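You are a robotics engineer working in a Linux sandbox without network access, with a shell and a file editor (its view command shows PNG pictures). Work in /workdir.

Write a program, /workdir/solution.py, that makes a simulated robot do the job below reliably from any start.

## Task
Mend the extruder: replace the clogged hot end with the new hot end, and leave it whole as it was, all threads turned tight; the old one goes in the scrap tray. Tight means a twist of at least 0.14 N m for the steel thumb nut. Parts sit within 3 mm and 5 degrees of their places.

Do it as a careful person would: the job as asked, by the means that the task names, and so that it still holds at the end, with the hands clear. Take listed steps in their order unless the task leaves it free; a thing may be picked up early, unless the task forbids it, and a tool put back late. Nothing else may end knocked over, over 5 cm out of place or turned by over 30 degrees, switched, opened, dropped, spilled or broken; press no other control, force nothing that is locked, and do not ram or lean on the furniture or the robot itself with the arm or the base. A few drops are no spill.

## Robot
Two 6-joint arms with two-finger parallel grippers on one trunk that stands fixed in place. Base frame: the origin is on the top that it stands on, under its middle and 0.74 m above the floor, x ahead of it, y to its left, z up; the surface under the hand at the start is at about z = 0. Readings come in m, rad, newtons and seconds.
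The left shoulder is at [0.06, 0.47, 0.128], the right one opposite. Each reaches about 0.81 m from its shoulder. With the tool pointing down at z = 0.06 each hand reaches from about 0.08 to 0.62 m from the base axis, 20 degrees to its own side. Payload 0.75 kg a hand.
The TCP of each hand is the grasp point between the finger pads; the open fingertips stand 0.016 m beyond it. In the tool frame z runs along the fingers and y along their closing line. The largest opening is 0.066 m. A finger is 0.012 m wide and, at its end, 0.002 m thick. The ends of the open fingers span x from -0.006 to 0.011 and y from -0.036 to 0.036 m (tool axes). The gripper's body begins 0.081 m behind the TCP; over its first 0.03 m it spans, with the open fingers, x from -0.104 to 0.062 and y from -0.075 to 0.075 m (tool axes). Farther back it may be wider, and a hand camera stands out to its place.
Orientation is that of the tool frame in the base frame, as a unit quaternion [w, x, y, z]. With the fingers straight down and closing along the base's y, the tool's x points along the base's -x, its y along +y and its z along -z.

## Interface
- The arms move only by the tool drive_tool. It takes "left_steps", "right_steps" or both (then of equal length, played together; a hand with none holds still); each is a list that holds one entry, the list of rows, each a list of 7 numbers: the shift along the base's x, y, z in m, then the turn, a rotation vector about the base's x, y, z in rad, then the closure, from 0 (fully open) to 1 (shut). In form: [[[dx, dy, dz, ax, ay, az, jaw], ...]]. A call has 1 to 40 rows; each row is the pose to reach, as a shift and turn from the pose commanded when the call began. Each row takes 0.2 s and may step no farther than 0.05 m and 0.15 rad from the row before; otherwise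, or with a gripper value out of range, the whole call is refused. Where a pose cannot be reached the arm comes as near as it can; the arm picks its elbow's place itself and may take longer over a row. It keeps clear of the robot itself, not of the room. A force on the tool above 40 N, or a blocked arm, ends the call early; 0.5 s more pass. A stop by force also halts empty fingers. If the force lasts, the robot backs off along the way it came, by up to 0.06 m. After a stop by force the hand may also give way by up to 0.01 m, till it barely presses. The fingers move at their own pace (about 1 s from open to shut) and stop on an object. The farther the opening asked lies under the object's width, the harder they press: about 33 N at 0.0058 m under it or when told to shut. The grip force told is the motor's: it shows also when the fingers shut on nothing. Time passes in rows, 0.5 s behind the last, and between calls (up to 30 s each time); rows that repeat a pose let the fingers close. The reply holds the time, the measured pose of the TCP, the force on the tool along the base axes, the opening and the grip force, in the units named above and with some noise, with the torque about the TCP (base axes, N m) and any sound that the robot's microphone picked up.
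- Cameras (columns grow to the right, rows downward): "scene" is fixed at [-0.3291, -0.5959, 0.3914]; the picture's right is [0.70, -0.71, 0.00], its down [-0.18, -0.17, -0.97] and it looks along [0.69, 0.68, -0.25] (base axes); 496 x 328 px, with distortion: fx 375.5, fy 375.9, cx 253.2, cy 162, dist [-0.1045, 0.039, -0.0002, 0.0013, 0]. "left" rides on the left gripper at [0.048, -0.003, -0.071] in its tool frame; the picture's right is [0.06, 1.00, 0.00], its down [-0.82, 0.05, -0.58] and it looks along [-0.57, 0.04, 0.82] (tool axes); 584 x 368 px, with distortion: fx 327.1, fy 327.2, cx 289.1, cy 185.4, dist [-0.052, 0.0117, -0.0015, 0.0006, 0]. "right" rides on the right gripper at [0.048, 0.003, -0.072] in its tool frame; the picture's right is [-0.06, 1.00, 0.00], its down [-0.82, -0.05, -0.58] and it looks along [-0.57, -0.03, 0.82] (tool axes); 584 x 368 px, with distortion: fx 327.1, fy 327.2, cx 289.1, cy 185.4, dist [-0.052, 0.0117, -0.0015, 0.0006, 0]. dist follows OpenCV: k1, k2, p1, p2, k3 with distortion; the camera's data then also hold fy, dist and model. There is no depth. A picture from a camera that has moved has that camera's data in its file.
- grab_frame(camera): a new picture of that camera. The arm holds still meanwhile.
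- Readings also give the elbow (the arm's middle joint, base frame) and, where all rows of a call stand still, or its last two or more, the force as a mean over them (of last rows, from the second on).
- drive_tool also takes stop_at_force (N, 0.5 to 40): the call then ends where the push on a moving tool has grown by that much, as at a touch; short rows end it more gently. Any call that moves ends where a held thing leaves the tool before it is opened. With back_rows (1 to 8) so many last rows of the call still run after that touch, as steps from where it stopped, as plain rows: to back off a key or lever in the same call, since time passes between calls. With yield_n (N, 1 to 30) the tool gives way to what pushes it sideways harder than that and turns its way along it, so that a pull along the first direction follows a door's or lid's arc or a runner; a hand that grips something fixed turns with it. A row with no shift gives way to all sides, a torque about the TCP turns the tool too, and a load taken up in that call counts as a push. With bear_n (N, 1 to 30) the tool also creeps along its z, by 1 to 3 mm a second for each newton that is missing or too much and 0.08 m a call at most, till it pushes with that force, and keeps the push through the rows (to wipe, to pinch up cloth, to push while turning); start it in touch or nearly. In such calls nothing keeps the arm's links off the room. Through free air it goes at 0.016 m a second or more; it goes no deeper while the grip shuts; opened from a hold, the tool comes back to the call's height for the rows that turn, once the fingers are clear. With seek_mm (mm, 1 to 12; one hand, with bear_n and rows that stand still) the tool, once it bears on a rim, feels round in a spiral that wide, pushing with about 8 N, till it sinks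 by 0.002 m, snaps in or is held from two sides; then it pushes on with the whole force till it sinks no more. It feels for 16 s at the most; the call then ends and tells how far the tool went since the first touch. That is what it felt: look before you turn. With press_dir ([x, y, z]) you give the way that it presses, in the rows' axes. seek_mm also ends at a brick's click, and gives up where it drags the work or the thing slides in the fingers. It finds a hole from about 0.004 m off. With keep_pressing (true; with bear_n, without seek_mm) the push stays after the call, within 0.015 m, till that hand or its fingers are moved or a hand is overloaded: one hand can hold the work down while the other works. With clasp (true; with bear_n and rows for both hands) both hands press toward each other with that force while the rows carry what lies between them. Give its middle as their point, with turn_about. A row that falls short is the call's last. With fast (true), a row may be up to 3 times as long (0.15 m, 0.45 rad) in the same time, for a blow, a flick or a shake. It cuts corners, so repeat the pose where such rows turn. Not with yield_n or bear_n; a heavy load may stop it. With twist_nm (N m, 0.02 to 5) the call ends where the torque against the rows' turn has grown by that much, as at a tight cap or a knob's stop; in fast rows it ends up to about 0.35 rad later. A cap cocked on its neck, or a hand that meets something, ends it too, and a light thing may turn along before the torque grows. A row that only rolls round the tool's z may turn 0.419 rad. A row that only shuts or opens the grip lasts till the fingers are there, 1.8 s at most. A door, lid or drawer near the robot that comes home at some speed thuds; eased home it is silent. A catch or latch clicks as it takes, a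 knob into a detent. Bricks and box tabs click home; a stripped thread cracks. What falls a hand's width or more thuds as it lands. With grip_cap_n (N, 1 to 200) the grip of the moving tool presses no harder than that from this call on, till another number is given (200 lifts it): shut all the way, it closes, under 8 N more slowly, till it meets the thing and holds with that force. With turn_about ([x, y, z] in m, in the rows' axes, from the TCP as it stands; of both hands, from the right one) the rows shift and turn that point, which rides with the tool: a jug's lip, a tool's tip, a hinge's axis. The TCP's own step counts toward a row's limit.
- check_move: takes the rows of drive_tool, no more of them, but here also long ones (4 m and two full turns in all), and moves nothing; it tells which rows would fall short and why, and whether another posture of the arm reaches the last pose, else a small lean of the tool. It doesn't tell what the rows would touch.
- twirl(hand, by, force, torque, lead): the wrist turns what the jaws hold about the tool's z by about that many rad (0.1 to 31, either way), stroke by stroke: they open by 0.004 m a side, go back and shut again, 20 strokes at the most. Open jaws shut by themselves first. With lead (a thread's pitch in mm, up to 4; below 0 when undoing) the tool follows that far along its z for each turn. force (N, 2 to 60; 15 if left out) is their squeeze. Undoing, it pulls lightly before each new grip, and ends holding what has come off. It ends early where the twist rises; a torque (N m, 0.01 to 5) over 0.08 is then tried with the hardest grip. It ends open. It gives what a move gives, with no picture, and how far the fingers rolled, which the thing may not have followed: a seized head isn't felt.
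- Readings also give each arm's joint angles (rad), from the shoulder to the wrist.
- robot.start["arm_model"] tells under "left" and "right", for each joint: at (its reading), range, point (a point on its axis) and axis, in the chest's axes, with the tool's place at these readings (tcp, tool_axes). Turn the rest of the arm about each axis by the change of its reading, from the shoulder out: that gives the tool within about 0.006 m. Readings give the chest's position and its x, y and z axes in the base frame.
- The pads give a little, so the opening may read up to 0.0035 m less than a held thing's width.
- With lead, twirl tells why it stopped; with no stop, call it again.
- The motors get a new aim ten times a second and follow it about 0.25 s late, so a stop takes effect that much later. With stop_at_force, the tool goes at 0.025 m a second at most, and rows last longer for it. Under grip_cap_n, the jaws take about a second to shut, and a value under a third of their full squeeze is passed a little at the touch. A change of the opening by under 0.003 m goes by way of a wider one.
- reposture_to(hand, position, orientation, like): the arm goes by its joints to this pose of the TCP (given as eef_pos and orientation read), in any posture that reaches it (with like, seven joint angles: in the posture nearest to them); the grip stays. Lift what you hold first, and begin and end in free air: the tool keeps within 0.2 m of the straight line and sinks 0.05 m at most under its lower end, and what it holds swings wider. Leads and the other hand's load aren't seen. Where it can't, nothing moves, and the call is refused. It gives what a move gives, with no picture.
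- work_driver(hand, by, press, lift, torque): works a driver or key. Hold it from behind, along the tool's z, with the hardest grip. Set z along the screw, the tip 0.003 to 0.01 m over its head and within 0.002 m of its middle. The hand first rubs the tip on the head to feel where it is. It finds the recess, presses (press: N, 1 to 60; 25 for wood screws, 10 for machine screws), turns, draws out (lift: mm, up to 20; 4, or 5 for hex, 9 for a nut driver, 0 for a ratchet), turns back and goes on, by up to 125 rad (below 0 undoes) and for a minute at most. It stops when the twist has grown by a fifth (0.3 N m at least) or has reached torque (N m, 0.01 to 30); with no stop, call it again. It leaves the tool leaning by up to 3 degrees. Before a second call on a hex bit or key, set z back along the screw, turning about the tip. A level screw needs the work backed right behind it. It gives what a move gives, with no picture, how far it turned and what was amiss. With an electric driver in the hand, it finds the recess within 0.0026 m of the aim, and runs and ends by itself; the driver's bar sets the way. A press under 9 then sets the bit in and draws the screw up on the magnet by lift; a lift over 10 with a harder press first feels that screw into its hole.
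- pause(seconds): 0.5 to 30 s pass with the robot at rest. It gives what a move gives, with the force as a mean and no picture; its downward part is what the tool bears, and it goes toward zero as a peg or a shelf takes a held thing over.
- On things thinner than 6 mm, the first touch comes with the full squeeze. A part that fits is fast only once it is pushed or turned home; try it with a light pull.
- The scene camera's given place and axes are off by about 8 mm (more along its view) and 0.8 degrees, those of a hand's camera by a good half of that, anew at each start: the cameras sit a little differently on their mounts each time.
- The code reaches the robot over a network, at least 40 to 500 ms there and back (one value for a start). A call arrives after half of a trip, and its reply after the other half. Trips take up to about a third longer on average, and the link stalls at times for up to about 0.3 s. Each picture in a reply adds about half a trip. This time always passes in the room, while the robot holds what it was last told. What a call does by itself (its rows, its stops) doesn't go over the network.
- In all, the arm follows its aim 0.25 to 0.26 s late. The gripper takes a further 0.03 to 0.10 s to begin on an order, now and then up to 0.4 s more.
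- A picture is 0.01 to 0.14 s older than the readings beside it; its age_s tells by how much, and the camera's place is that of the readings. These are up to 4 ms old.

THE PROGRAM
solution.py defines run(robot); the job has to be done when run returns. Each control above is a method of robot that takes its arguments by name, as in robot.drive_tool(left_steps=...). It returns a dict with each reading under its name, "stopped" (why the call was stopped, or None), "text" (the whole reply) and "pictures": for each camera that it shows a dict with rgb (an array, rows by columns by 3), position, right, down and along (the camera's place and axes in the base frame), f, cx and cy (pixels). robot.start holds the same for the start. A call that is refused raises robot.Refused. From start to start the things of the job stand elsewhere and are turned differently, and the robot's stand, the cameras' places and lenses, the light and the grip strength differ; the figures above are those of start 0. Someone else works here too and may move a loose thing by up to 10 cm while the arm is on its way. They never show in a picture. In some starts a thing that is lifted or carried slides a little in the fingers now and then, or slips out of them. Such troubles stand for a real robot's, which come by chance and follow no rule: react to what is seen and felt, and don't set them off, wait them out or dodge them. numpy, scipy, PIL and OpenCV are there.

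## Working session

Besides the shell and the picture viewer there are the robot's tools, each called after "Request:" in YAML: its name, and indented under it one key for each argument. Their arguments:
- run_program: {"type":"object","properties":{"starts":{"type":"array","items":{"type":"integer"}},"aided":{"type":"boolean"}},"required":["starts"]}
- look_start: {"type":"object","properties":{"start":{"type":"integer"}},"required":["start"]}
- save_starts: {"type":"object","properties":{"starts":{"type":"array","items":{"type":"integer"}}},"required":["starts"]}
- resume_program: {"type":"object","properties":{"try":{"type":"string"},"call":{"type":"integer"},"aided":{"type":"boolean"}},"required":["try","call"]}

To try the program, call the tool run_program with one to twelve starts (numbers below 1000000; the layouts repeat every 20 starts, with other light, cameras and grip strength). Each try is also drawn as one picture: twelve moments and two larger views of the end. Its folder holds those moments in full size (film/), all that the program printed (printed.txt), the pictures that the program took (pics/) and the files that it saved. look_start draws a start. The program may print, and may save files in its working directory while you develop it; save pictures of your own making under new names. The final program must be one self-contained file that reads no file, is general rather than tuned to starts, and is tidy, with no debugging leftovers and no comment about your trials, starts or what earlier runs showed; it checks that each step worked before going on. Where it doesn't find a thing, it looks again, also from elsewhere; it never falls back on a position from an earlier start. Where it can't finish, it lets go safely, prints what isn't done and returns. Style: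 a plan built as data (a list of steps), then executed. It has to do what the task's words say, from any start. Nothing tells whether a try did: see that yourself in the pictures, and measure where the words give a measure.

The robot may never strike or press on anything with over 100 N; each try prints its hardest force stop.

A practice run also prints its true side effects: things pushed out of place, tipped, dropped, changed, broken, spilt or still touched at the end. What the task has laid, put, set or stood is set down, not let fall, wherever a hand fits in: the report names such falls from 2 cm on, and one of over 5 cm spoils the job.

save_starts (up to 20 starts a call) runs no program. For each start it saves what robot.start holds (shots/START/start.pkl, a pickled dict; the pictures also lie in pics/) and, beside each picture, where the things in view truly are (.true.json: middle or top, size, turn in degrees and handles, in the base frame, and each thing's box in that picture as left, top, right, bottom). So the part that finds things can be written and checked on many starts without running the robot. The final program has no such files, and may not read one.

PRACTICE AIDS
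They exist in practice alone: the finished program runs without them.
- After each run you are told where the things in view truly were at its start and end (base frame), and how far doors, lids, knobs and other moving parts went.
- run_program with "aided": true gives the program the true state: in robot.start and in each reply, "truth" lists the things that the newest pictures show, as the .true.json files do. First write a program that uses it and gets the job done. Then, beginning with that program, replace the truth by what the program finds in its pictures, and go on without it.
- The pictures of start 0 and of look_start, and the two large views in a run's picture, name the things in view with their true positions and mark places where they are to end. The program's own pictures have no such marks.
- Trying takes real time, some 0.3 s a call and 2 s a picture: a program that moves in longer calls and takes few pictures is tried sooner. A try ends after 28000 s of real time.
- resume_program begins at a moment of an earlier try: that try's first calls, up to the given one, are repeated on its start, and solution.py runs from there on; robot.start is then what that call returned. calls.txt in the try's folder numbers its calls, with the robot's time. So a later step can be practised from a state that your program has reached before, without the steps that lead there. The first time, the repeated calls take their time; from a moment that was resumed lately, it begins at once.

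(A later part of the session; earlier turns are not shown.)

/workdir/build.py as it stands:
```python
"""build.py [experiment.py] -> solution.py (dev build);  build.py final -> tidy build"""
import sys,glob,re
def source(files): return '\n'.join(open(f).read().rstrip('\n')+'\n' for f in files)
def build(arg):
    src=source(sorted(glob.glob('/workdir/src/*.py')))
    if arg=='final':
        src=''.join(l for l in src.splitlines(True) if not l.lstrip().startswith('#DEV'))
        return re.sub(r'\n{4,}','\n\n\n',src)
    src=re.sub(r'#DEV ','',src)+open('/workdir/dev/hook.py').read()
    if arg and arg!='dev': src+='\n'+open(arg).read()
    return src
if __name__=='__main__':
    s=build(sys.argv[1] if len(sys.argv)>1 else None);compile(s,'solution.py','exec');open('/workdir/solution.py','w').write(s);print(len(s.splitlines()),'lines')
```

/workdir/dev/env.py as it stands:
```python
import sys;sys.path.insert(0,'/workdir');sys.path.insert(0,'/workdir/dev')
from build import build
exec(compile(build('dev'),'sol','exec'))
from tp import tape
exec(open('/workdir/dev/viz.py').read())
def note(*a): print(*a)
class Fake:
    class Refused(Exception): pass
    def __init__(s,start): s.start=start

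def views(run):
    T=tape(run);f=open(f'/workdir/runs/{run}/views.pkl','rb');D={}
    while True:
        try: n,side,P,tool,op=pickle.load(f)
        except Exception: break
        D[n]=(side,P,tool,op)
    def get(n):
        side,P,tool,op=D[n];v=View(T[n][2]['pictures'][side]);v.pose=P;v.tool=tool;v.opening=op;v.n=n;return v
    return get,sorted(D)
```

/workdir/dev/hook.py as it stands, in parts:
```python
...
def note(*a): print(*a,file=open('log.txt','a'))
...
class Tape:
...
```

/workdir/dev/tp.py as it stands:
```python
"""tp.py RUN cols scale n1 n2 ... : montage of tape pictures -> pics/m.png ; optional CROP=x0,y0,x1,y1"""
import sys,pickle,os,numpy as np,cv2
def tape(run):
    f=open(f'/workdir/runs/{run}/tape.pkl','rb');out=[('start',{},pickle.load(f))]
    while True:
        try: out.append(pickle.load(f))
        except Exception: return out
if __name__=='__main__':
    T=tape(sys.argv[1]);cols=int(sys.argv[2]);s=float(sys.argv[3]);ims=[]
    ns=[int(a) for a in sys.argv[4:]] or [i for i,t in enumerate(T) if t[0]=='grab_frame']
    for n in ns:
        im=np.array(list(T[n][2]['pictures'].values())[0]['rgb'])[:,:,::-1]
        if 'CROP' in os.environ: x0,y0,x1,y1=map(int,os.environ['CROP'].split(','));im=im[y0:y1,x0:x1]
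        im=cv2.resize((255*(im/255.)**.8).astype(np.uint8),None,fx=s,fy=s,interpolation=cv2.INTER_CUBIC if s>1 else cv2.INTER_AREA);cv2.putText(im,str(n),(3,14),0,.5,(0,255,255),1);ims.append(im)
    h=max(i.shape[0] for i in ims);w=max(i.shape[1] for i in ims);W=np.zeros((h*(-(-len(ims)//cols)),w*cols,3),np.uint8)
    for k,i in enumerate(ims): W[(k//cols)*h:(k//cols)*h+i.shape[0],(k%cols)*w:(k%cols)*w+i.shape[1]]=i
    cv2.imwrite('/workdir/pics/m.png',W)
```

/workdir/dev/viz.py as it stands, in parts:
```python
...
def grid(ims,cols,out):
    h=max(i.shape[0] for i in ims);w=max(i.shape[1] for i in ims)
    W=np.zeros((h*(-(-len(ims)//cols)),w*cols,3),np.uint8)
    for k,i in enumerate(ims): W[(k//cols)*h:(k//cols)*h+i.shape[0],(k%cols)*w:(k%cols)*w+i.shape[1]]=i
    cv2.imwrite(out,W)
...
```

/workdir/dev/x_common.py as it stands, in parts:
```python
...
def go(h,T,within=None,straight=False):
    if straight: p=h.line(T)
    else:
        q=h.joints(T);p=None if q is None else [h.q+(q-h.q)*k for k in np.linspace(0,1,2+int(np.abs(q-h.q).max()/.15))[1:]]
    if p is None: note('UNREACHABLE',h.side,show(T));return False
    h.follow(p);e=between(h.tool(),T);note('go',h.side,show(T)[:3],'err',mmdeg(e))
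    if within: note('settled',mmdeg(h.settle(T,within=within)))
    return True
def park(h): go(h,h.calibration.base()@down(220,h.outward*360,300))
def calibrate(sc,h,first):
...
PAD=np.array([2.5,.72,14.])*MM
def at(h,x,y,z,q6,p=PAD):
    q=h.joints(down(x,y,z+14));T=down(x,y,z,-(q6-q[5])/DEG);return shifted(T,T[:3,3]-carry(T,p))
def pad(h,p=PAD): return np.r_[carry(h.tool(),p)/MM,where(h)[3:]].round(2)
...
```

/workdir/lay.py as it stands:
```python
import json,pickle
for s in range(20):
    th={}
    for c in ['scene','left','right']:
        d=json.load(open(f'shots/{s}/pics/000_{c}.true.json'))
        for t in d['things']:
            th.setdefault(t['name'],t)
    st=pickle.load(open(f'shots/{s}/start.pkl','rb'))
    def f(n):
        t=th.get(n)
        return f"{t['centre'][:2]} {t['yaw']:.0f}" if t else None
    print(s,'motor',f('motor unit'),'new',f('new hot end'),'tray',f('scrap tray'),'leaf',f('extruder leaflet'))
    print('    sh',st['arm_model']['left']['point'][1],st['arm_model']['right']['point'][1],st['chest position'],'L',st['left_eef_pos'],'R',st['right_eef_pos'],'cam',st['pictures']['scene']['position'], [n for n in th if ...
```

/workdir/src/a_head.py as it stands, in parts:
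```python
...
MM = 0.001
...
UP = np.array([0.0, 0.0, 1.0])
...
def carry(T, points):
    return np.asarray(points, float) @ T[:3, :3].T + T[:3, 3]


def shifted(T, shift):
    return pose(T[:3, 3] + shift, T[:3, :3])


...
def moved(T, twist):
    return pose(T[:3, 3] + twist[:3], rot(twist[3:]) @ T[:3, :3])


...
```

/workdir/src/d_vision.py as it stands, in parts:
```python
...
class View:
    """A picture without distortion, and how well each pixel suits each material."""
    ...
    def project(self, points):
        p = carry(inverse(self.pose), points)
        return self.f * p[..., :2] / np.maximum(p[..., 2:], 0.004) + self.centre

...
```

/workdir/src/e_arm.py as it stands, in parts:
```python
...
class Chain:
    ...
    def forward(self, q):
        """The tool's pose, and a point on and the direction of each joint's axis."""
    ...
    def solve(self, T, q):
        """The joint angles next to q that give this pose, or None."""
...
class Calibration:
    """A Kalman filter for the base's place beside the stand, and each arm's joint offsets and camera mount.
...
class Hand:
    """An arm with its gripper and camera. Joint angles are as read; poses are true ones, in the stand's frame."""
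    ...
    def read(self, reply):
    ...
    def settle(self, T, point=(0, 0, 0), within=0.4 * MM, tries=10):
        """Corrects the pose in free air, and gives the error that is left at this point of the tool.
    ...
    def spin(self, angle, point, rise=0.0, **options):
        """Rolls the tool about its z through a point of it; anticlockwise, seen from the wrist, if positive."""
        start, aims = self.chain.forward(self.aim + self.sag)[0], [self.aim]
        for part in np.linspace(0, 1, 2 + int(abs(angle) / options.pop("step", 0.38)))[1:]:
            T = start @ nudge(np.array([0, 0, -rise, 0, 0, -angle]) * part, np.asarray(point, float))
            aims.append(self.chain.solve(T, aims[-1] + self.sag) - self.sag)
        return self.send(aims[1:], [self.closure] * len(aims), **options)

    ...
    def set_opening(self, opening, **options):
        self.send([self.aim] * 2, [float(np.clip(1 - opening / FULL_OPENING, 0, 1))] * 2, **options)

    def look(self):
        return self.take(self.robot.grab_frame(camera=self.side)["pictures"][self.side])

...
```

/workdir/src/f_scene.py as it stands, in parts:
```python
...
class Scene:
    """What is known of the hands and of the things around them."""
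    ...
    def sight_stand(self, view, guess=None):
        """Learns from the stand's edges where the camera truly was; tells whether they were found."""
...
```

View /workdir/start0/pics/000_scene.png

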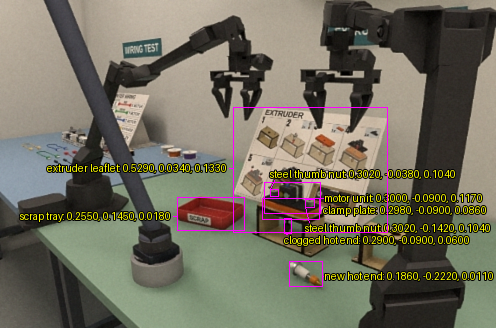

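View /workdir/start0/pics/000_right.png

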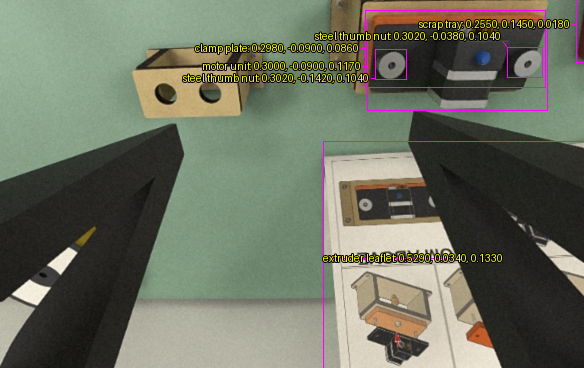

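View /workdir/start0/pics/000_left.png

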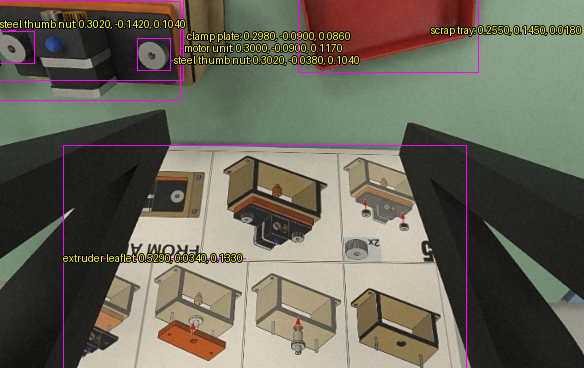

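```bash
cd /workdir && python lay.py | grep -v '^    ' ; python lay.py | grep '^    ' | cut -c1-200 | head -6; cat dev/viz.py dev/plot.py; python - <<'E'
import pickle,numpy as np
s=pickle.load(open('shots/0/start.pkl','rb'))
print(s.keys())
for k,v in s['arm_model']['right'].items(): print(k,np.round(v,3).tolist() if not isinstance(v,str) else v)
E
```

```text
0 motor [0.3, -0.09] -90 new [0.186, -0.222] 174 tray [0.255, 0.145] -72 leaf [0.529, 0.034] -88
1 motor [0.2, 0.01] -90 new [0.295, -0.062] 35 tray [0.221, 0.286] -116 leaf [0.49, -0.042] -98
2 motor [0.15, -0.04] -90 new [0.145, -0.151] -96 tray [0.157, 0.249] -90 leaf [0.433, -0.097] -86
3 motor [0.15, -0.09] -90 new [0.104, -0.216] 137 tray [0.275, 0.15] -89 leaf [0.34, -0.22] -90
4 motor [0.25, 0.01] -90 new [0.121, 0.032] 64 tray [0.237, 0.282] -94 leaf [0.508, -0.059] -92
5 motor [0.15, 0.06] -90 new [0.258, 0.034] -88 tray [0.078, 0.26] -55 leaf [0.425, 0.163] -88
6 motor [0.25, -0.09] -90 new [0.121, 0.001] 78 tray [0.195, 0.189] -89 leaf [0.441, -0.156] -99
7 motor [0.2, -0.09] -90 new [0.194, -0.366] -88 tray None leaf [0.41, -0.179] -91
8 motor [0.15, -0.09] -90 new [-0.001, -0.178] 91 tray None leaf [0.421, -0.201] -94
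9 motor [0.25, -0.09] -90 new [0.32, -0.363] 3 tray None leaf [0.489, -0.059] -84
10 motor [0.25, 0.01] -90 new [0.126, -0.01] 66 tray [0.229, 0.179] -90 leaf [0.491, -0.065] -101
11 motor [0.25, -0.04] -90 new [0.364, -0.081] -51 tray [0.195, 0.2] -96 leaf [0.541, -0.089] -80
12 motor [0.25, 0.06] -90 new [0.135, 0.001] 160 tray [0.213, 0.258] -104 leaf [0.525, -0.06] -101
13 motor [0.3, -0.09] -90 new [0.195, -0.082] -41 tray None leaf [0.476, -0.193] -84
14 motor [0.15, -0.09] -90 new [0.268, -0.172] -40 tray None leaf [0.442, 0.014] -81
15 motor [0.25, -0.04] -90 new [0.215, -0.283] 23 tray [0.302, 0.183] -109 leaf [0.534, 0.047] -88
16 motor [0.3, -0.09] -90 new [0.178, -0.029] 43 tray [0.43, 0.168] -101 leaf [0.488, -0.217] -102
17 motor [0.15, -0.04] -90 new [0.234, -0.056] -17 tray [0.185, 0.178] -98 leaf [0.398, -0.028] -89
18 motor [0.25, 0.06] -90 new [0.215, -0.166] -28 tray [0.307, 0.351] -71 leaf [0.55, 0.03] -92
19 motor [0.3, -0.09] -90 new [0.4, -0.137] 103 tray [0.412, 0.184] -100 leaf [0.59, -0.133] -92
    sh [0.06, 0.47, 0.0] [0.06, -0.47, 0.0] [-0.0001, -0.0001, 0.1279] L [0.281, 0.0652, 0.2907] R [0.2785, -0.2179, 0.2923] cam [-0.3291 -0.5959  0.3914] []
    sh [0.06, 0.47, 0.0] [0.06, -0.47, 0.0] [-0.0001, 0.0001, 0.128] L [0.307, 0.176, 0.2917] R [0.2754, -0.0853, 0.2913] cam [-0.3812 -0.3934  0.5498] []
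    sh [0.06, 0.47, 0.0] [0.06, -0.47, 0.0] [-0.0001, -0.0001, 0.128] L [0.2842, 0.049, 0.2908] R [0.2964, -0.1924, 0.2924] cam [-0.3942  0.5098  0.6963] []
    sh [0.06, 0.47, 0.0] [0.06, -0.47, 0.0] [0.0001, -0.0001, 0.1278] L [0.3969, 0.4695, 0.2874] R [0.3297, -0.3813, 0.2933] cam [-0.1608 -0.5398  0.905 ] ['yellow filament spool', 'purple wire reel']
    sh [0.06, 0.47, 0.0] [0.06, -0.47, 0.0] [-0.0001, 0.0001, 0.128] L [0.2859, 0.2087, 0.2924] R [0.2799, -0.0713, 0.2909] cam [-0.335  -0.6112  0.3912] []
    sh [0.06, 0.47, 0.0] [0.06, -0.47, 0.0] [-0.0001, 0.0002, 0.128] L [0.2792, 0.3122, 0.3451] R [0.3008, -0.4699, 0.3252] cam [-0.2435 -0.7159  0.7758] ['yellow filament spool']
def overlay(view,bodies,others=(),s=2,box=None,reach=2):
    im=np.clip(255*(np.maximum(view.rgb,0)/255.)**0.7,0,255).astype(np.uint8)[:,:,::-1]
    im=cv2.resize(im,None,fx=s,fy=s,interpolation=cv2.INTER_CUBIC)
    o=Outline(view,bodies,others)
    if len(o.points):
        px=view.project(o.points);f,w=o.match(view,reach);e=np.linalg.norm(f-px,axis=1)
        for p,ww,ee in zip(px,w,e):
            c=(0,255,0) if ww>.2 and ee<1 else (0,255,255) if ww>.2 else (0,0,255)
            cv2.circle(im,(int((p[0]+.5)*s*16-8),int((p[1]+.5)*s*16-8)),14,c,-1,cv2.LINE_AA,4)
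    if box: im=im[box[1]*s:box[3]*s,box[0]*s:box[2]*s]
    return im
def grid(ims,cols,out):
    h=max(i.shape[0] for i in ims);w=max(i.shape[1] for i in ims)
    W=np.zeros((h*(-(-len(ims)//cols)),w*cols,3),np.uint8)
    for k,i in enumerate(ims): W[(k//cols)*h:(k//cols)*h+i.shape[0],(k%cols)*w:(k%cols)*w+i.shape[1]]=i
    cv2.imwrite(out,W)
def q2R(q): return Rotation.from_quat([q[1],q[2],q[3],q[0]]).as_matrix()
def readT(o,side): return pose(o[side+'_eef_pos'],q2R(o[side+'_orientation']))
import pickle,time
np.set_printoptions(suppress=True,linewidth=200,precision=2)
import numpy as np,cv2
def plot(series,W=1300,H=220,yl=None,title=''):
    im=np.full((H,W,3),255,np.uint8);ys=np.hstack([s[1] for s in series]);xs=np.hstack([s[0] for s in series])
    lo,hi=yl or (ys.min(),ys.max());x0,x1=xs.min(),xs.max()
    P=lambda x,y:(int(40+(x-x0)/(x1-x0+1e-9)*(W-50)),int(H-10-(y-lo)/(hi-lo+1e-9)*(H-20)))
    st=10**np.floor(np.log10((hi-lo)/2+1e-9));st*=1 if (hi-lo)/st<8 else 2 if (hi-lo)/st<14 else 5
    for y in np.arange(np.ceil(lo/st)*st,hi,st): cv2.line(im,P(x0,y),P(x1,y),(220,220,220));cv2.putText(im,'%g'%round(y,4),(0,P(0,y)[1]+4),0,.4,(0,0,0))
    for (x,y),c in zip(series,[(255,0,0),(0,0,255),(0,150,0),(0,150,200),(150,0,150),(0,0,0)]):
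        pts=[P(a,b) for a,b in zip(x,y)]
        for a,b in zip(pts,pts[1:]): cv2.line(im,a,b,c,1,cv2.LINE_AA)
        for a in pts: cv2.circle(im,a,2,c,-1)
    cv2.putText(im,title,(50,14),0,.5,(0,0,0));return im
dict_keys(['stopped', 'text', 'time', 'left_eef_pos', 'left_orientation', 'left_force', 'left_ft_torque', 'left_gripper_width', 'left_gripper_force', 'left_joint angles', 'left_elbow', 'right_eef_pos', 'right_orientation', 'right_force', 'right_ft_torque', 'right_gripper_width', 'right_gripper_force', 'right_joint angles', 'right_elbow', 'chest position', 'chest axes', 'pictures', 'arm_model'])
at [0.856, -0.057, 0.0, 1.422, 0.001, 1.789, 0.851]
range [[-3.054, 3.054], [-1.815, 1.222], [0.0, 0.0], [0.035, 3.107], [-3.054, 3.054], [-1.833, 2.199], [-3.054, 3.054]]
point [[0.06, -0.47, -0.048], [0.06, -0.47, 0.0], [0.06, -0.47, 0.0], [0.088, -0.438, 0.303], [0.216, -0.29, 0.344], [0.28, -0.216, 0.364], [0.279, -0.217, 0.259]]
axis [[0.0, 0.0, 1.0], [-0.755, 0.655, 0.0], [0.0, 0.0, 0.0], [-0.755, 0.655, 0.0], [0.642, 0.739, 0.204], [-0.755, 0.655, 0.001], [-0.009, -0.009, -1.0]]Traceback (most recent call last):
  File "<stdin>", line 4, in <module>
    return _wrapfunc(a, 'round', decimals=decimals, out=out)
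    return _wrapit(obj, method, *args, **kwds)
    result = getattr(arr, method)(*args, **kwds)
numpy._core._exceptions._UFuncOutputCastingError: Cannot cast ufunc 'multiply' output from dtype('float64') to dtype('bool') with casting rule 'same_kind'
```

```bash
cd /workdir && grep pic runs/011_start16/log.txt | tr '\n' ' '; echo; python dev/tp.py 011_start16 3 0.75 $(grep pic runs/011_start16/log.txt | awk '{print substr($1,2)}' | tail -12)
```

```text
 #3 pic right  #5 pic right  #7 pic right  #9 pic right  #11 pic right  #13 pic right  #15 pic right  #17 pic right  #20 pic right  #87 pic right  #97 pic right  #99 pic right  #103 pic right  #174 pic right  #184 pic right  #186 pic right  #189 pic right  #191 pic right  #193 pic right  #195 pic right  #197 pic right  #203 pic right  #205 pic right  #213 pic right  #215 pic right  #218 pic right  #220 pic right  #222 pic right  #224 pic right  #226 pic right  #238 pic right  #240 pic right  #248 pic right  #250 pic right  #253 pic right  #255 pic right  #257 pic right  #259 pic right  #261 pic right 
```

View /workdir/pics/m.png

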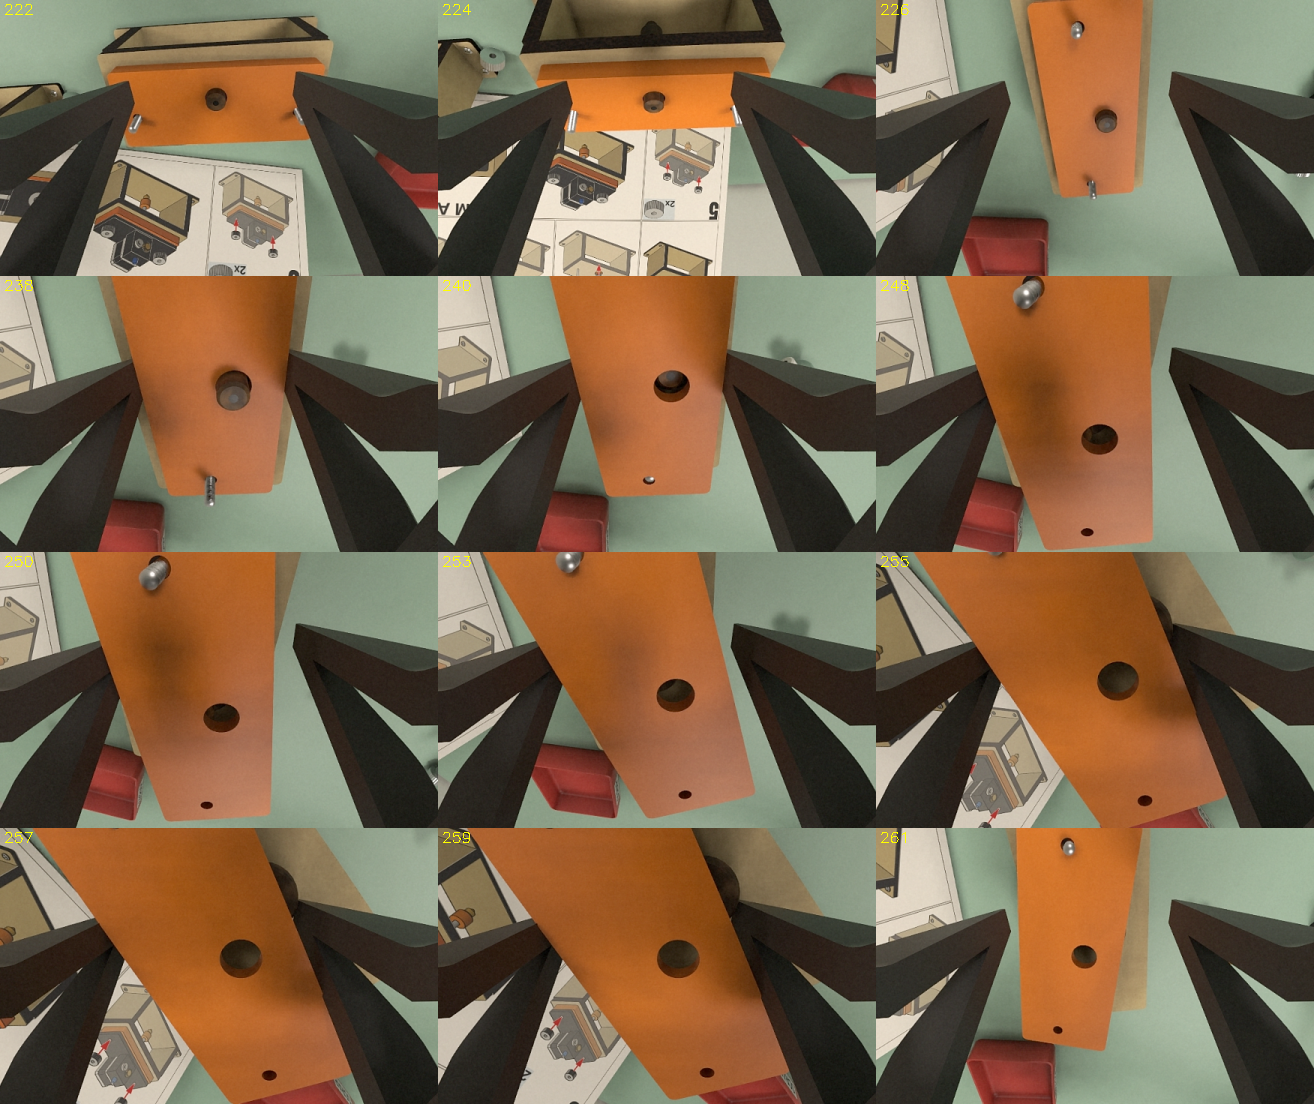

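```bash
cd /workdir && awk '/#203 /,/#250 /' runs/011_start16/log.txt | cut -c1-230 | grep -v settle
```

```text
 #203 pic right
 #204 441s drive r 7  F [2.1, 2.9, 0.8] Tz -0.04 w 0.0 25.8  ['stops so far: 3, the hardest at 49 N']
go right [  8.   -0.7 165. ] err [-0.73 -1.15  1.67  0.01 -0.05 -0.14]
 #205 pic right
 #206 445s drive r 13  F [0.6, 1.2, 1.5] Tz -0.01 w 0.0 26.2  ['stops so far: 3, the hardest at 49 N']
go right [-160.    -90.    163.33] err [-1.54 -1.24 -6.69 -0.79  0.8   0.51]
 #207 449s drive r 19  F [-1.3, -2.1, -1.5] Tz 0.03 w 0.0 25.6  ['stops so far: 3, the hardest at 49 N']
go right [-160.    -90.     47.11] err [ 1.63  5.79  0.63  0.77 -0.02 -0.1 ]
 #208 450s drive r 3  F [-0.6, -4.6, -0.1] Tz -0.05 w 0.0 25.6  ['stops so far: 3, the hardest at 49 N']
put -1.150051730619314
 #209 451s drive r 1  F [0.4, -0.4, -0.9] Tz 0.03 w 0.0 25.9  ['stops so far: 3, the hardest at 49 N']
 #210 453s drive r 2  F [0.2, 1.4, -1.1] Tz 0.04 w 0.0493 0.1  ['stops so far: 3, the hardest at 49 N']
 #211 455s drive r 9  F [-1.1, -4.3, -0.8] Tz 0.04 w 0.0493 0.1  ['stops so far: 3, the hardest at 49 N']
go right [-160.    -90.     78.11] err [-0.28 -1.57 -0.6  -0.48  0.04 -0.19]
 #212 456s drive r 2  F [-1.2, -4.0, -1.3] Tz 0.02 w 0.066 0.0  ['stops so far: 3, the hardest at 49 N']
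 #213 pic right
 #214 459s drive r 8  F [0.6, -1.5, -1.6] Tz 0.02 w 0.066 0.1  ['stops so far: 3, the hardest at 49 N']
go right [-185.    -90.    103.11] err [-1.11  0.8   0.14  0.19 -0.02 -0.04]
 #215 pic right
 #216 462s drive r 14  F [-1.3, -3.8, -2.9] Tz 0.02 w 0.066 0.2  ['stops so far: 3, the hardest at 49 N']
go right [-160.  -90.  180.] err [-0.28 -2.31 -0.07 -0.01 -0.04  0.05]
 #217 465s drive r 9  F [4.0, 6.4, 0.5] Tz 0.04 w 0.066 0.2  ['stops so far: 3, the hardest at 49 N']
go right [-15. -52. 140.] err [ 0.33 -1.42  5.41  0.08 -1.01  0.23]
 #218 pic right
stand right [-2.74  0.67 -1.46 -0.1   0.01  0.27] sd [0.06 0.11 0.33 0.12 0.13 0.05] 0.84 424
 #219 468s drive r 7  F [1.3, 2.2, 0.3] Tz 0.0 w 0.066 0.0  ['stops so far: 3, the hardest at 49 N']
go right [-15.  52. 140.] err [ 0.62 -0.23  1.13  0.22  0.12 -0.32]
 #220 pic right
stand right [-0.67 -1.68 -0.07  0.07 -0.08  0.01] sd [0.06 0.1  0.22 0.1  0.11 0.05] 0.86 486
 #221 470s drive r 5  F [-1.1, -0.9, -1.9] Tz -0.04 w 0.066 0.0  ['stops so far: 3, the hardest at 49 N']
go right [-30.   0. 160.] err [ 2.47 -0.14 -1.44 -0.29  0.18  0.07]
 #222 pic right
stand right [-0.11  0.33  0.51  0.34 -0.14  0.07] sd [0.07 0.2  0.18 0.21 0.11 0.07] 0.88 434
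 #223 472s drive r 7  F [0.7, 1.8, -0.7] Tz 0.03 w 0.066 0.1  ['stops so far: 3, the hardest at 49 N']
go right [-55.   0. 140.] err [-3.25 -0.24 -1.53 -0.21  0.33 -0.39]
 #224 pic right
stand right [ 3.94  0.51  0.56  0.37 -0.19 -0.39] sd [0.08 0.16 0.11 0.22 0.12 0.19] 0.89 459
 #225 477s drive r 17  F [-2.6, -4.4, -2.3] Tz 0.0 w 0.066 0.1  ['stops so far: 3, the hardest at 49 N']
go right [  0. -30. 150.] err [ 2.05  1.69  0.75  1.39 -3.18  0.29]
 #226 pic right
stand right [-4.07 -0.76  0.11 -0.03 -0.22  0.37] sd [0.11 0.46 0.2  0.29 0.34 0.08] 0.8 315
 #227 479s drive r 5  F [0.2, 0.8, -0.9] Tz -0.01 w 0.066 0.0  ['stops so far: 3, the hardest at 49 N']
go right [ -2.   0. 140.] err [ 1.08 -2.76 -0.41 -0.58  0.03 -0.14]
 #228 481s drive r 9  F [-0.1, 1.5, 4.1] Tz -0.03 w 0.0657 0.0  ['stops so far: 3, the hardest at 49 N']
go right [-2.   0.  98.5] err [-0.49  0.98 -3.36 -0.02 -0.08  0.15]
 #229 483s drive r 4  F [-0.4, -0.9, 7.9] Tz 0.06 w 0.066 0.1  ['stops so far: 3, the hardest at 49 N']
 #230 484s drive r 4  F [-0.7, -3.1, 10.5] Tz 0.12 w 0.066 0.0  ['stops so far: 3, the hardest at 49 N']
 #231 486s drive r 4  F [-3.1, -9.1, 14.2] Tz 0.24 w 0.066 0.1  ['stops so far: 3, the hardest at 49 N']
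 #232 487s drive r 4  F [-3.4, -10.5, 18.8] Tz 0.29 w 0.066 0.1  ['stops so far: 3, the hardest at 49 N']
 #233 488s drive r 4  F [-1.7, -7.9, 24.6] Tz 0.42 w 0.066 0.3  ['stops so far: 3, the hardest at 49 N']
 #234 490s drive r 4  F [-2.9, -11.4, 26.6] Tz 0.46 w 0.066 0.1  ['stops so far: 3, the hardest at 49 N']
 #235 491s drive r 4  F [-6.3, -16.3, 27.9] Tz 0.56 w 0.066 0.0  ['stops so far: 3, the hardest at 49 N']
 #236 492s drive r 4  F [1.0, 2.6, 2.0] Tz 0.01 w 0.0659 0.1 stopped in row 3 (right hand): the force on the tool passed its limit at 40 N (the readings are from after the stop); the commanded pose is now the measured one ['stops 
 #237 494s drive r 2  F [-0.1, -0.3, 0.0] Tz 0.01 w 0.0536 32.9  ['stops so far: 4, the hardest at 49 N']
plate [ -0.7   -1.28 102.16  -0.07  -0.46  90.17]
 #238 pic right
 #239 496s drive r 8  F [-0.1, -3.6, -0.9] Tz 0.29 w 0.0536 32.4  ['stops so far: 4, the hardest at 49 N']
go right [ -2.   0. 140.] err [-1.25 -0.02 22.48  1.43  1.59  0.64]
 #240 pic right
 #241 498s drive r 17  F [0.0, -1.1, 6.2] Tz 0.21 w 0.054 33.3 stopped in row 3 (right hand): the force on the tool passed its limit at 50 N (the readings are from after the stop); the commanded pose is now the measured one ['stop
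go right [-150.   -230.    117.52] err [-143.27 -222.31  -18.15   -1.79    3.9    -2.77]
 #242 500s drive r 39  F [-3.7, -5.6, -3.7] Tz 0.04 w 0.0542 32.9 stopped in row 6 (right hand): the force on the tool passed its limit at 40 N (the readings are from after the stop); the commanded pose is now the measured one ['s
go right [-150.   -230.     26.16] err [-142.01 -223.06  -92.66   -3.77    5.2    -4.01]
 #243 501s drive r 5  F [-0.5, -0.9, 2.5] Tz 0.02 w 0.0517 33.1 stopped in row 4 (right hand): the force on the tool passed its limit at 44 N (the readings are from after the stop); the commanded pose is now the measured one ['sto
put 86.04012038962303
 #244 502s drive r 1  F [-2.6, -6.5, 0.2] Tz 0.27 w 0.0517 32.7  ['stops so far: 7, the hardest at 50 N']
 #245 503s drive r 2  F [-0.9, -1.3, 1.1] Tz -0.03 w 0.0658 0.0  ['stops so far: 7, the hardest at 50 N']
 #246 505s drive r 38  F [-1.1, -2.5, -3.7] Tz 0.16 w 0.066 0.6 stopped in row 7 (right hand): the force on the tool passed its limit at 45 N (the readings are from after the stop); the commanded pose is now the measured one ['sto
go right [-150.   -230.     57.16] err [-137.27 -211.49  -44.74   -4.23    6.03   -6.29]
 #247 506s drive r 2  F [0.3, -2.0, -1.1] Tz 0.14 w 0.066 0.6  ['stops so far: 8, the hardest at 50 N']
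 #248 pic right
 #249 508s drive r 37  F [0.0, -1.2, -4.0] Tz 0.15 w 0.066 0.6 stopped in row 4 (right hand): the force on the tool passed its limit at 47 N (the readings are from after the stop); the commanded pose is now the measured one ['stop
go right [-175.   -230.     82.16] err [-162.32 -210.1   -20.21   -6.04    7.48   -8.01]
 #250 pic right
```

```bash
cd /workdir && python dev/tp.py 011_start16 3 0.75 189 191 193 195 197 203 205 213 215
```

```text
(no output)
```

```bash
cd /workdir && cat > dev/a7.py <<'E'
exec(open('dev/env.py').read())
import os
rows=[]
for run in sorted(os.listdir('runs')):
    if not os.path.exists(f'runs/{run}/tape.pkl'): continue
    T=tape(run);st=T[0][2]
    for side in('right','left'):
        h=Hand(Fake(st),side,Calibration());C=h.chain.forward(h.aim+h.sag)[0];qc=h.aim+h.sag;last=h.q.copy();sd=np.zeros(6)
        for n,(k,kw,o) in enumerate(T[1:],1):
            if k=='grab_frame': continue
            if k!='drive_tool': break
            if side+'_steps' not in kw: continue
            h.read(o);R=kw[side+'_steps'][0]
            if o['stopped'] or 'out of reach' in o['text']: break
            # peak command (row before the last = led by play)
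            qs=[];q=qc
            for r in R:
                q=h.chain.solve(moved(C,np.array(r[:6])),q)
                if q is None: break
                qs.append(q)
            if q is None: break
            C=moved(C,np.array(R[-1][:6]));qc=q
            d=h.q-last;last=h.q.copy()
            if len(R)>=6 and o[side+'_gripper_force']<1 and np.allclose(R[-2][:6],R[-3][:6]):
                tool,p,a=h.chain.forward(h.q)
                mass=[p[3],p[4],tool[:3,3]];elbow=p[2]
                G=np.array([[np.cross(m-p[j],UP)@a[j] for m in [elbow,p[4],carry(tool,[0,0,-.1]),carry(tool,[.1,0,-.1])]] for j in range(6)])
                rows.append((run,side,n,qs[-2]-h.q,np.sign(qs[-2]-qs[-1]).round(),d,G,np.abs(qs[-2]-qs[-1])))
print(len(rows))
for j in range(6):
  for key in [None]+sorted({(r[0],r[1]) for r in rows}):
    sel=[r for r in rows if abs(r[5][j])>.02 and r[7][j]>.001 and(key is None or key==(r[0],r[1]))]
    if len(sel)<12: continue
    cols={0:[],1:[0,1,2],2:[1,2],3:[2,3],4:[2,3],5:[]}[j]
    A=np.array([np.r_[r[6][j][cols],r[4][j],1] for r in sel]);y=np.array([r[3][j] for r in sel])
    w=np.ones(len(y))
    for _ in range(5):
        c=np.linalg.lstsq(A*w[:,None],y*w,rcond=None)[0];e=y-A@c;w=1/np.sqrt(1+(e/.004)**2)
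    print(j,key,len(sel),'coef',(c*1e3).round(1),'sd',round(np.median(np.abs(e))*1.5e3,1),'max',round(np.abs(e).max()*1e3,1),'raw sd',round((y-c[-2]*A[:,-2]).std()*1e3,1))
E
OMP_NUM_THREADS=1 python dev/a7.py
```

```text
71
0 None 50 coef [1.1 0.1] sd 3.3 max 14.5 raw sd 4.3
1 None 51 coef [ 122.7  139.  -218.7   11.6  -30.5] sd 2.8 max 12.7 raw sd 6.0
2 None 58 coef [237.7  82.9   3.7 100.9] sd 5.0 max 22.5 raw sd 9.0
3 None 20 coef [153.8 -51.3   1.2   5.7] sd 1.8 max 5.2 raw sd 3.3
4 None 51 coef [-124.9    9.8    1.5  -16. ] sd 4.6 max 15.0 raw sd 5.8
5 None 54 coef [2.6 5. ] sd 3.2 max 15.5 raw sd 5.7
```

```bash
cd /workdir && cat > dev/x3.py <<'E'
def run(robot):
    robot=Tape(robot);sc=Scene(robot);R,L=sc.hands;h=R
    park(L);calibrate(sc,R,True)
    y=-52
    h.set_opening(.026)
    go(h,at(h,2,y,125,0));sc.sight_stand(h.look())
    go(h,at(h,2,y,102,0),None,True);h.settle(at(h,2,y,102,0),PAD,.6*MM,3)
    h.set_opening(0)
    def tz(label):
        o=h.read(robot.pause(seconds=.5));note(label,'q6 %.3f aim %.3f'%(h.q[5],h.aim[5]),'Tz',o['right_ft_torque'][2],pad(h))
    tz('gripped')
    for k in range(12):
        h.spin(.03,PAD);tz('undo')
    h.spin(1.2,PAD);tz('undone')
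    h.spin(-3,PAD,twist_nm=.1);tz('fast .1')
    for k in range(8):
        h.spin(.04,PAD);tz('undo')
    h.spin(1.0,PAD);tz('undone')
    h.spin(-2,PAD,step=.1,twist_nm=.2);tz('slow .2')
    for k in range(20):
        h.spin(-.04,PAD);tz('tighten')
    h.look()
    h.spin(-1,PAD);tz('over')
    h.look()
    h.set_opening(.025)
    go(h,shifted(h.tool(),[0,0,.03]),None,True);h.look()
E
cat dev/x_common.py dev/x3.py > dev/x.py && python build.py dev/x.py
```

```text
917 lines
```

Request:
run_program:
  starts: [0]

```text
start 0: the program ran to its end; ended at 176 s after 119 calls; force stops 0; side effects: none; picture: runs/012_start0/film.png
truly, at the start (base frame, m): new hot end middle [0.186, -0.222, 0.011], turned 174.0 degrees; clamp plate middle [0.298, -0.09, 0.086], turned -90.0 degrees; motor unit middle [0.3, -0.09, 0.117], turned -90.0 degrees; steel thumb nut middle [0.302, -0.038, 0.104], turned -90.0 degrees; steel thumb nut middle [0.302, -0.142, 0.104], turned -90.0 degrees; clogged hot end middle [0.29, -0.09, 0.06], turned -90.0 degrees; scrap tray middle [0.255, 0.145, 0.018], turned -72.0 degrees; extruder leaflet middle [0.529, 0.034, 0.133], turned -88.0 degrees
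truly, at the end (base frame, m): new hot end middle [0.186, -0.222, 0.011], turned 174.0 degrees; clamp plate middle [0.298, -0.09, 0.086], turned -90.0 degrees; motor unit middle [0.3, -0.09, 0.117], turned -90.0 degrees; steel thumb nut middle [0.302, -0.038, 0.104], turned -90.0 degrees; steel thumb nut middle [0.302, -0.142, 0.104], turned -125.0 degrees; clogged hot end middle [0.29, -0.09, 0.06], turned -90.0 degrees; extruder leaflet middle [0.529, 0.034, 0.133], turned -88.0 degrees; scrap tray middle [0.255, 0.145, 0.018], turned -72.0 degrees
```

```bash
cd /workdir && awk '/gripped/,0' runs/012_start0/log.txt | grep -v 'pause' | cut -c1-260 | awk '/^ #/{ if (length($0)>75) print; next} {print}'
```

```text
gripped q6 0.005 aim 0.005 Tz -0.02 [  1.86 -51.52 101.11   0.07  -0.15  54.58]
undo q6 -0.020 aim -0.025 Tz -0.06 [  1.9  -51.57 101.11   0.06  -0.15  56.01]
undo q6 -0.045 aim -0.055 Tz -0.05 [  1.84 -51.52 101.11   0.06  -0.15  57.45]
undo q6 -0.079 aim -0.085 Tz -0.06 [  1.9  -51.59 101.11   0.04  -0.16  59.39]
undo q6 -0.110 aim -0.114 Tz -0.04 [  1.83 -51.74 101.31   0.15  -0.04  61.08]
undo q6 -0.130 aim -0.144 Tz -0.11 [  1.79 -51.72 101.31  -0.1   -0.04  62.42]
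undo q6 -0.174 aim -0.174 Tz 0.02 [  1.84 -51.8  101.31   0.01   0.08  64.84]
undo q6 -0.197 aim -0.204 Tz -0.05 [  1.79 -51.74 101.41  -0.     0.08  66.18]
undo q6 -0.229 aim -0.234 Tz -0.04 [  1.74 -51.77 101.41   0.11   0.07  67.92]
undo q6 -0.265 aim -0.263 Tz -0.02 [  1.81 -51.83 101.41   0.1    0.07  69.99]
undo q6 -0.291 aim -0.293 Tz -0.04 [  1.79 -51.79 101.41  -0.04   0.07  71.64]
undo q6 -0.316 aim -0.323 Tz -0.07 [  1.72 -51.85 101.41  -0.05   0.2   73.04]
undo q6 -0.347 aim -0.353 Tz -0.05 [  1.79 -51.89 101.41  -0.06   0.2   74.83]
undone q6 -1.542 aim -1.547 Tz -0.04 [  2.12 -52.81 101.51  -0.02   0.67 143.69]
 #51 91s drive r 8 {'twist_nm': 0.1} F [0.9, 0.5, 0.2] Tz -0.14 w 0.0185 33.4 stopped in row 6 (right hand): the torque grew by the amount asked; the commanded pose is now the measured one ['stopped in row 6 (right hand): the torque grew by the amount asked; t
fast .1 q6 0.137 aim 0.139 Tz -0.07 [  2.28 -51.21 101.21   0.12  -0.25  46.93]
undo q6 0.100 aim 0.099 Tz -0.06 [  2.34 -51.29 101.21   0.11  -0.25  49.04]
undo q6 0.050 aim 0.059 Tz -0.03 [  2.27 -51.29 101.21   0.21  -0.14  51.81]
undo q6 0.019 aim 0.020 Tz -0.05 [  2.21 -51.3  101.21   0.08  -0.03  53.7 ]
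undo q6 -0.027 aim -0.020 Tz -0.06 [  2.19 -51.3  101.21   0.06  -0.03  56.37]
undo q6 -0.068 aim -0.060 Tz -0.05 [  2.15 -51.35 101.31   0.17  -0.04  58.62]
undo q6 -0.113 aim -0.100 Tz -0.02 [  2.19 -51.33 101.31   0.27   0.08  61.08]
undo q6 -0.150 aim -0.139 Tz -0.05 [  2.16 -51.4  101.31   0.26   0.08  63.25]
undo q6 -0.192 aim -0.179 Tz 0.0 [  2.01 -51.47 101.61   0.36   0.19  65.6 ]
undone q6 -1.193 aim -1.173 Tz -0.06 [  1.8  -52.22 101.57   1.1    0.4  122.82]
 #71 119s drive r 21 {'twist_nm': 0.2} F [-0.5, 0.7, -0.4] Tz -0.14 w 0.0185 32.7 stopped in row 20 (right hand): the torque grew by the amount asked; the commanded pose is now the measured one ['stopped in row 20 (right hand): the torque grew by the amount as
slow .2 q6 0.567 aim 0.568 Tz -0.11 [  2.8  -50.99 101.4   -0.43  -0.4   22.62]
tighten q6 0.574 aim 0.608 Tz 0.17 [  2.82 -50.97 101.4   -0.43  -0.52  22.26]
tighten q6 0.606 aim 0.648 Tz 0.13 [  2.91 -50.88 101.4   -0.42  -0.51  20.4 ]
tighten q6 0.647 aim 0.688 Tz 0.19 [  2.91 -51.   101.4   -0.52  -0.5   18.08]
tighten q6 0.681 aim 0.728 Tz 0.22 [  2.98 -50.89 101.4   -0.39  -0.38  16.  ]
tighten q6 0.724 aim 0.768 Tz 0.21 [  3.23 -51.   101.39  -0.5   -0.6   13.69]
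tighten q6 0.764 aim 0.807 Tz 0.25 [  3.26 -51.02 101.39  -0.6   -0.7   11.51]
tighten q6 0.798 aim 0.847 Tz 0.27 [  3.44 -51.24 101.19  -0.59  -0.58   9.44]
tighten q6 0.846 aim 0.887 Tz 0.22 [  3.58 -51.21 101.19  -0.57  -0.68   6.69]
tighten q6 0.891 aim 0.927 Tz 0.18 [  3.42 -51.23 101.18  -0.68  -0.79   4.28]
tighten q6 0.923 aim 0.967 Tz 0.22 [  3.64 -51.31 101.19  -0.55  -0.78   2.33]
tighten q6 0.966 aim 1.007 Tz 0.17 [  3.79 -51.33 101.18  -0.66  -0.88  -0.08]
tighten q6 1.013 aim 1.047 Tz 0.18 [  3.84 -51.15 101.27  -0.76  -0.99  -2.6 ]
tighten q6 1.050 aim 1.087 Tz 0.2 [  3.95 -51.23 101.28  -0.63  -0.86  -4.89]
tighten q6 1.099 aim 1.127 Tz 0.13 [  4.11 -51.34 101.37  -0.74  -0.96  -7.64]
tighten q6 1.138 aim 1.167 Tz 0.1 [  4.46 -51.55 101.37  -0.73  -0.95  -9.95]
tighten q6 1.184 aim 1.207 Tz 0.07 [  4.42 -51.58 101.36  -0.83  -1.06 -12.49]
tighten q6 1.221 aim 1.247 Tz 0.14 [  4.68 -51.67 101.37  -0.71  -1.05 -14.68]
tighten q6 1.258 aim 1.287 Tz 0.13 [  4.62 -51.82 101.36  -0.81  -1.04 -16.77]
tighten q6 1.297 aim 1.327 Tz 0.15 [  4.61 -52.07 101.25  -0.92  -1.26 -18.86]
tighten q6 1.325 aim 1.367 Tz 0.2 [  4.76 -52.09 101.36  -0.8   -1.25 -20.5 ]
over q6 2.343 aim 2.370 Tz 0.13 [  3.36 -52.14 101.02  -0.96  -1.84 -78.33]
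go right [  2.87 -54.2  145.08] err [-1.46 -3.13 -3.12  0.83  0.94 -1.31]
```

```bash
cd /workdir
cat > dev/a8.py <<'E'
exec(open('dev/env.py').read())
ims=[]
for s in [2,3,5,8,17,14]:
    st=pickle.load(open(f'shots/{s}/start.pkl','rb'));v=View(st['pictures']['scene'])
    im=cv2.resize(np.clip(255*(np.maximum(v.rgb,0)/255.)**0.7,0,255).astype(np.uint8)[:,:,::-1],None,fx=1.25,fy=1.25,interpolation=cv2.INTER_CUBIC)
    def poly(P,c):
        cv2.polylines(im,[(v.project(P)*1.25).astype(np.int32)],False,c,1,cv2.LINE_AA)
    a=np.linspace(0,2*np.pi,30)
    for z in(0,.05,.1,.2,.3): poly(np.c_[.05*np.cos(a),.05*np.sin(a),a*0+z],(0,255,255))
    for y in(-.47,.47): poly(np.c_[.06+.1*np.cos(a),y+.1*np.sin(a),a*0],(255,0,255))
    ims.append(im)
grid(ims,2,'pics/m.png')
E
OMP_NUM_THREADS=1 python dev/a8.py
```

```text
(no output)
```

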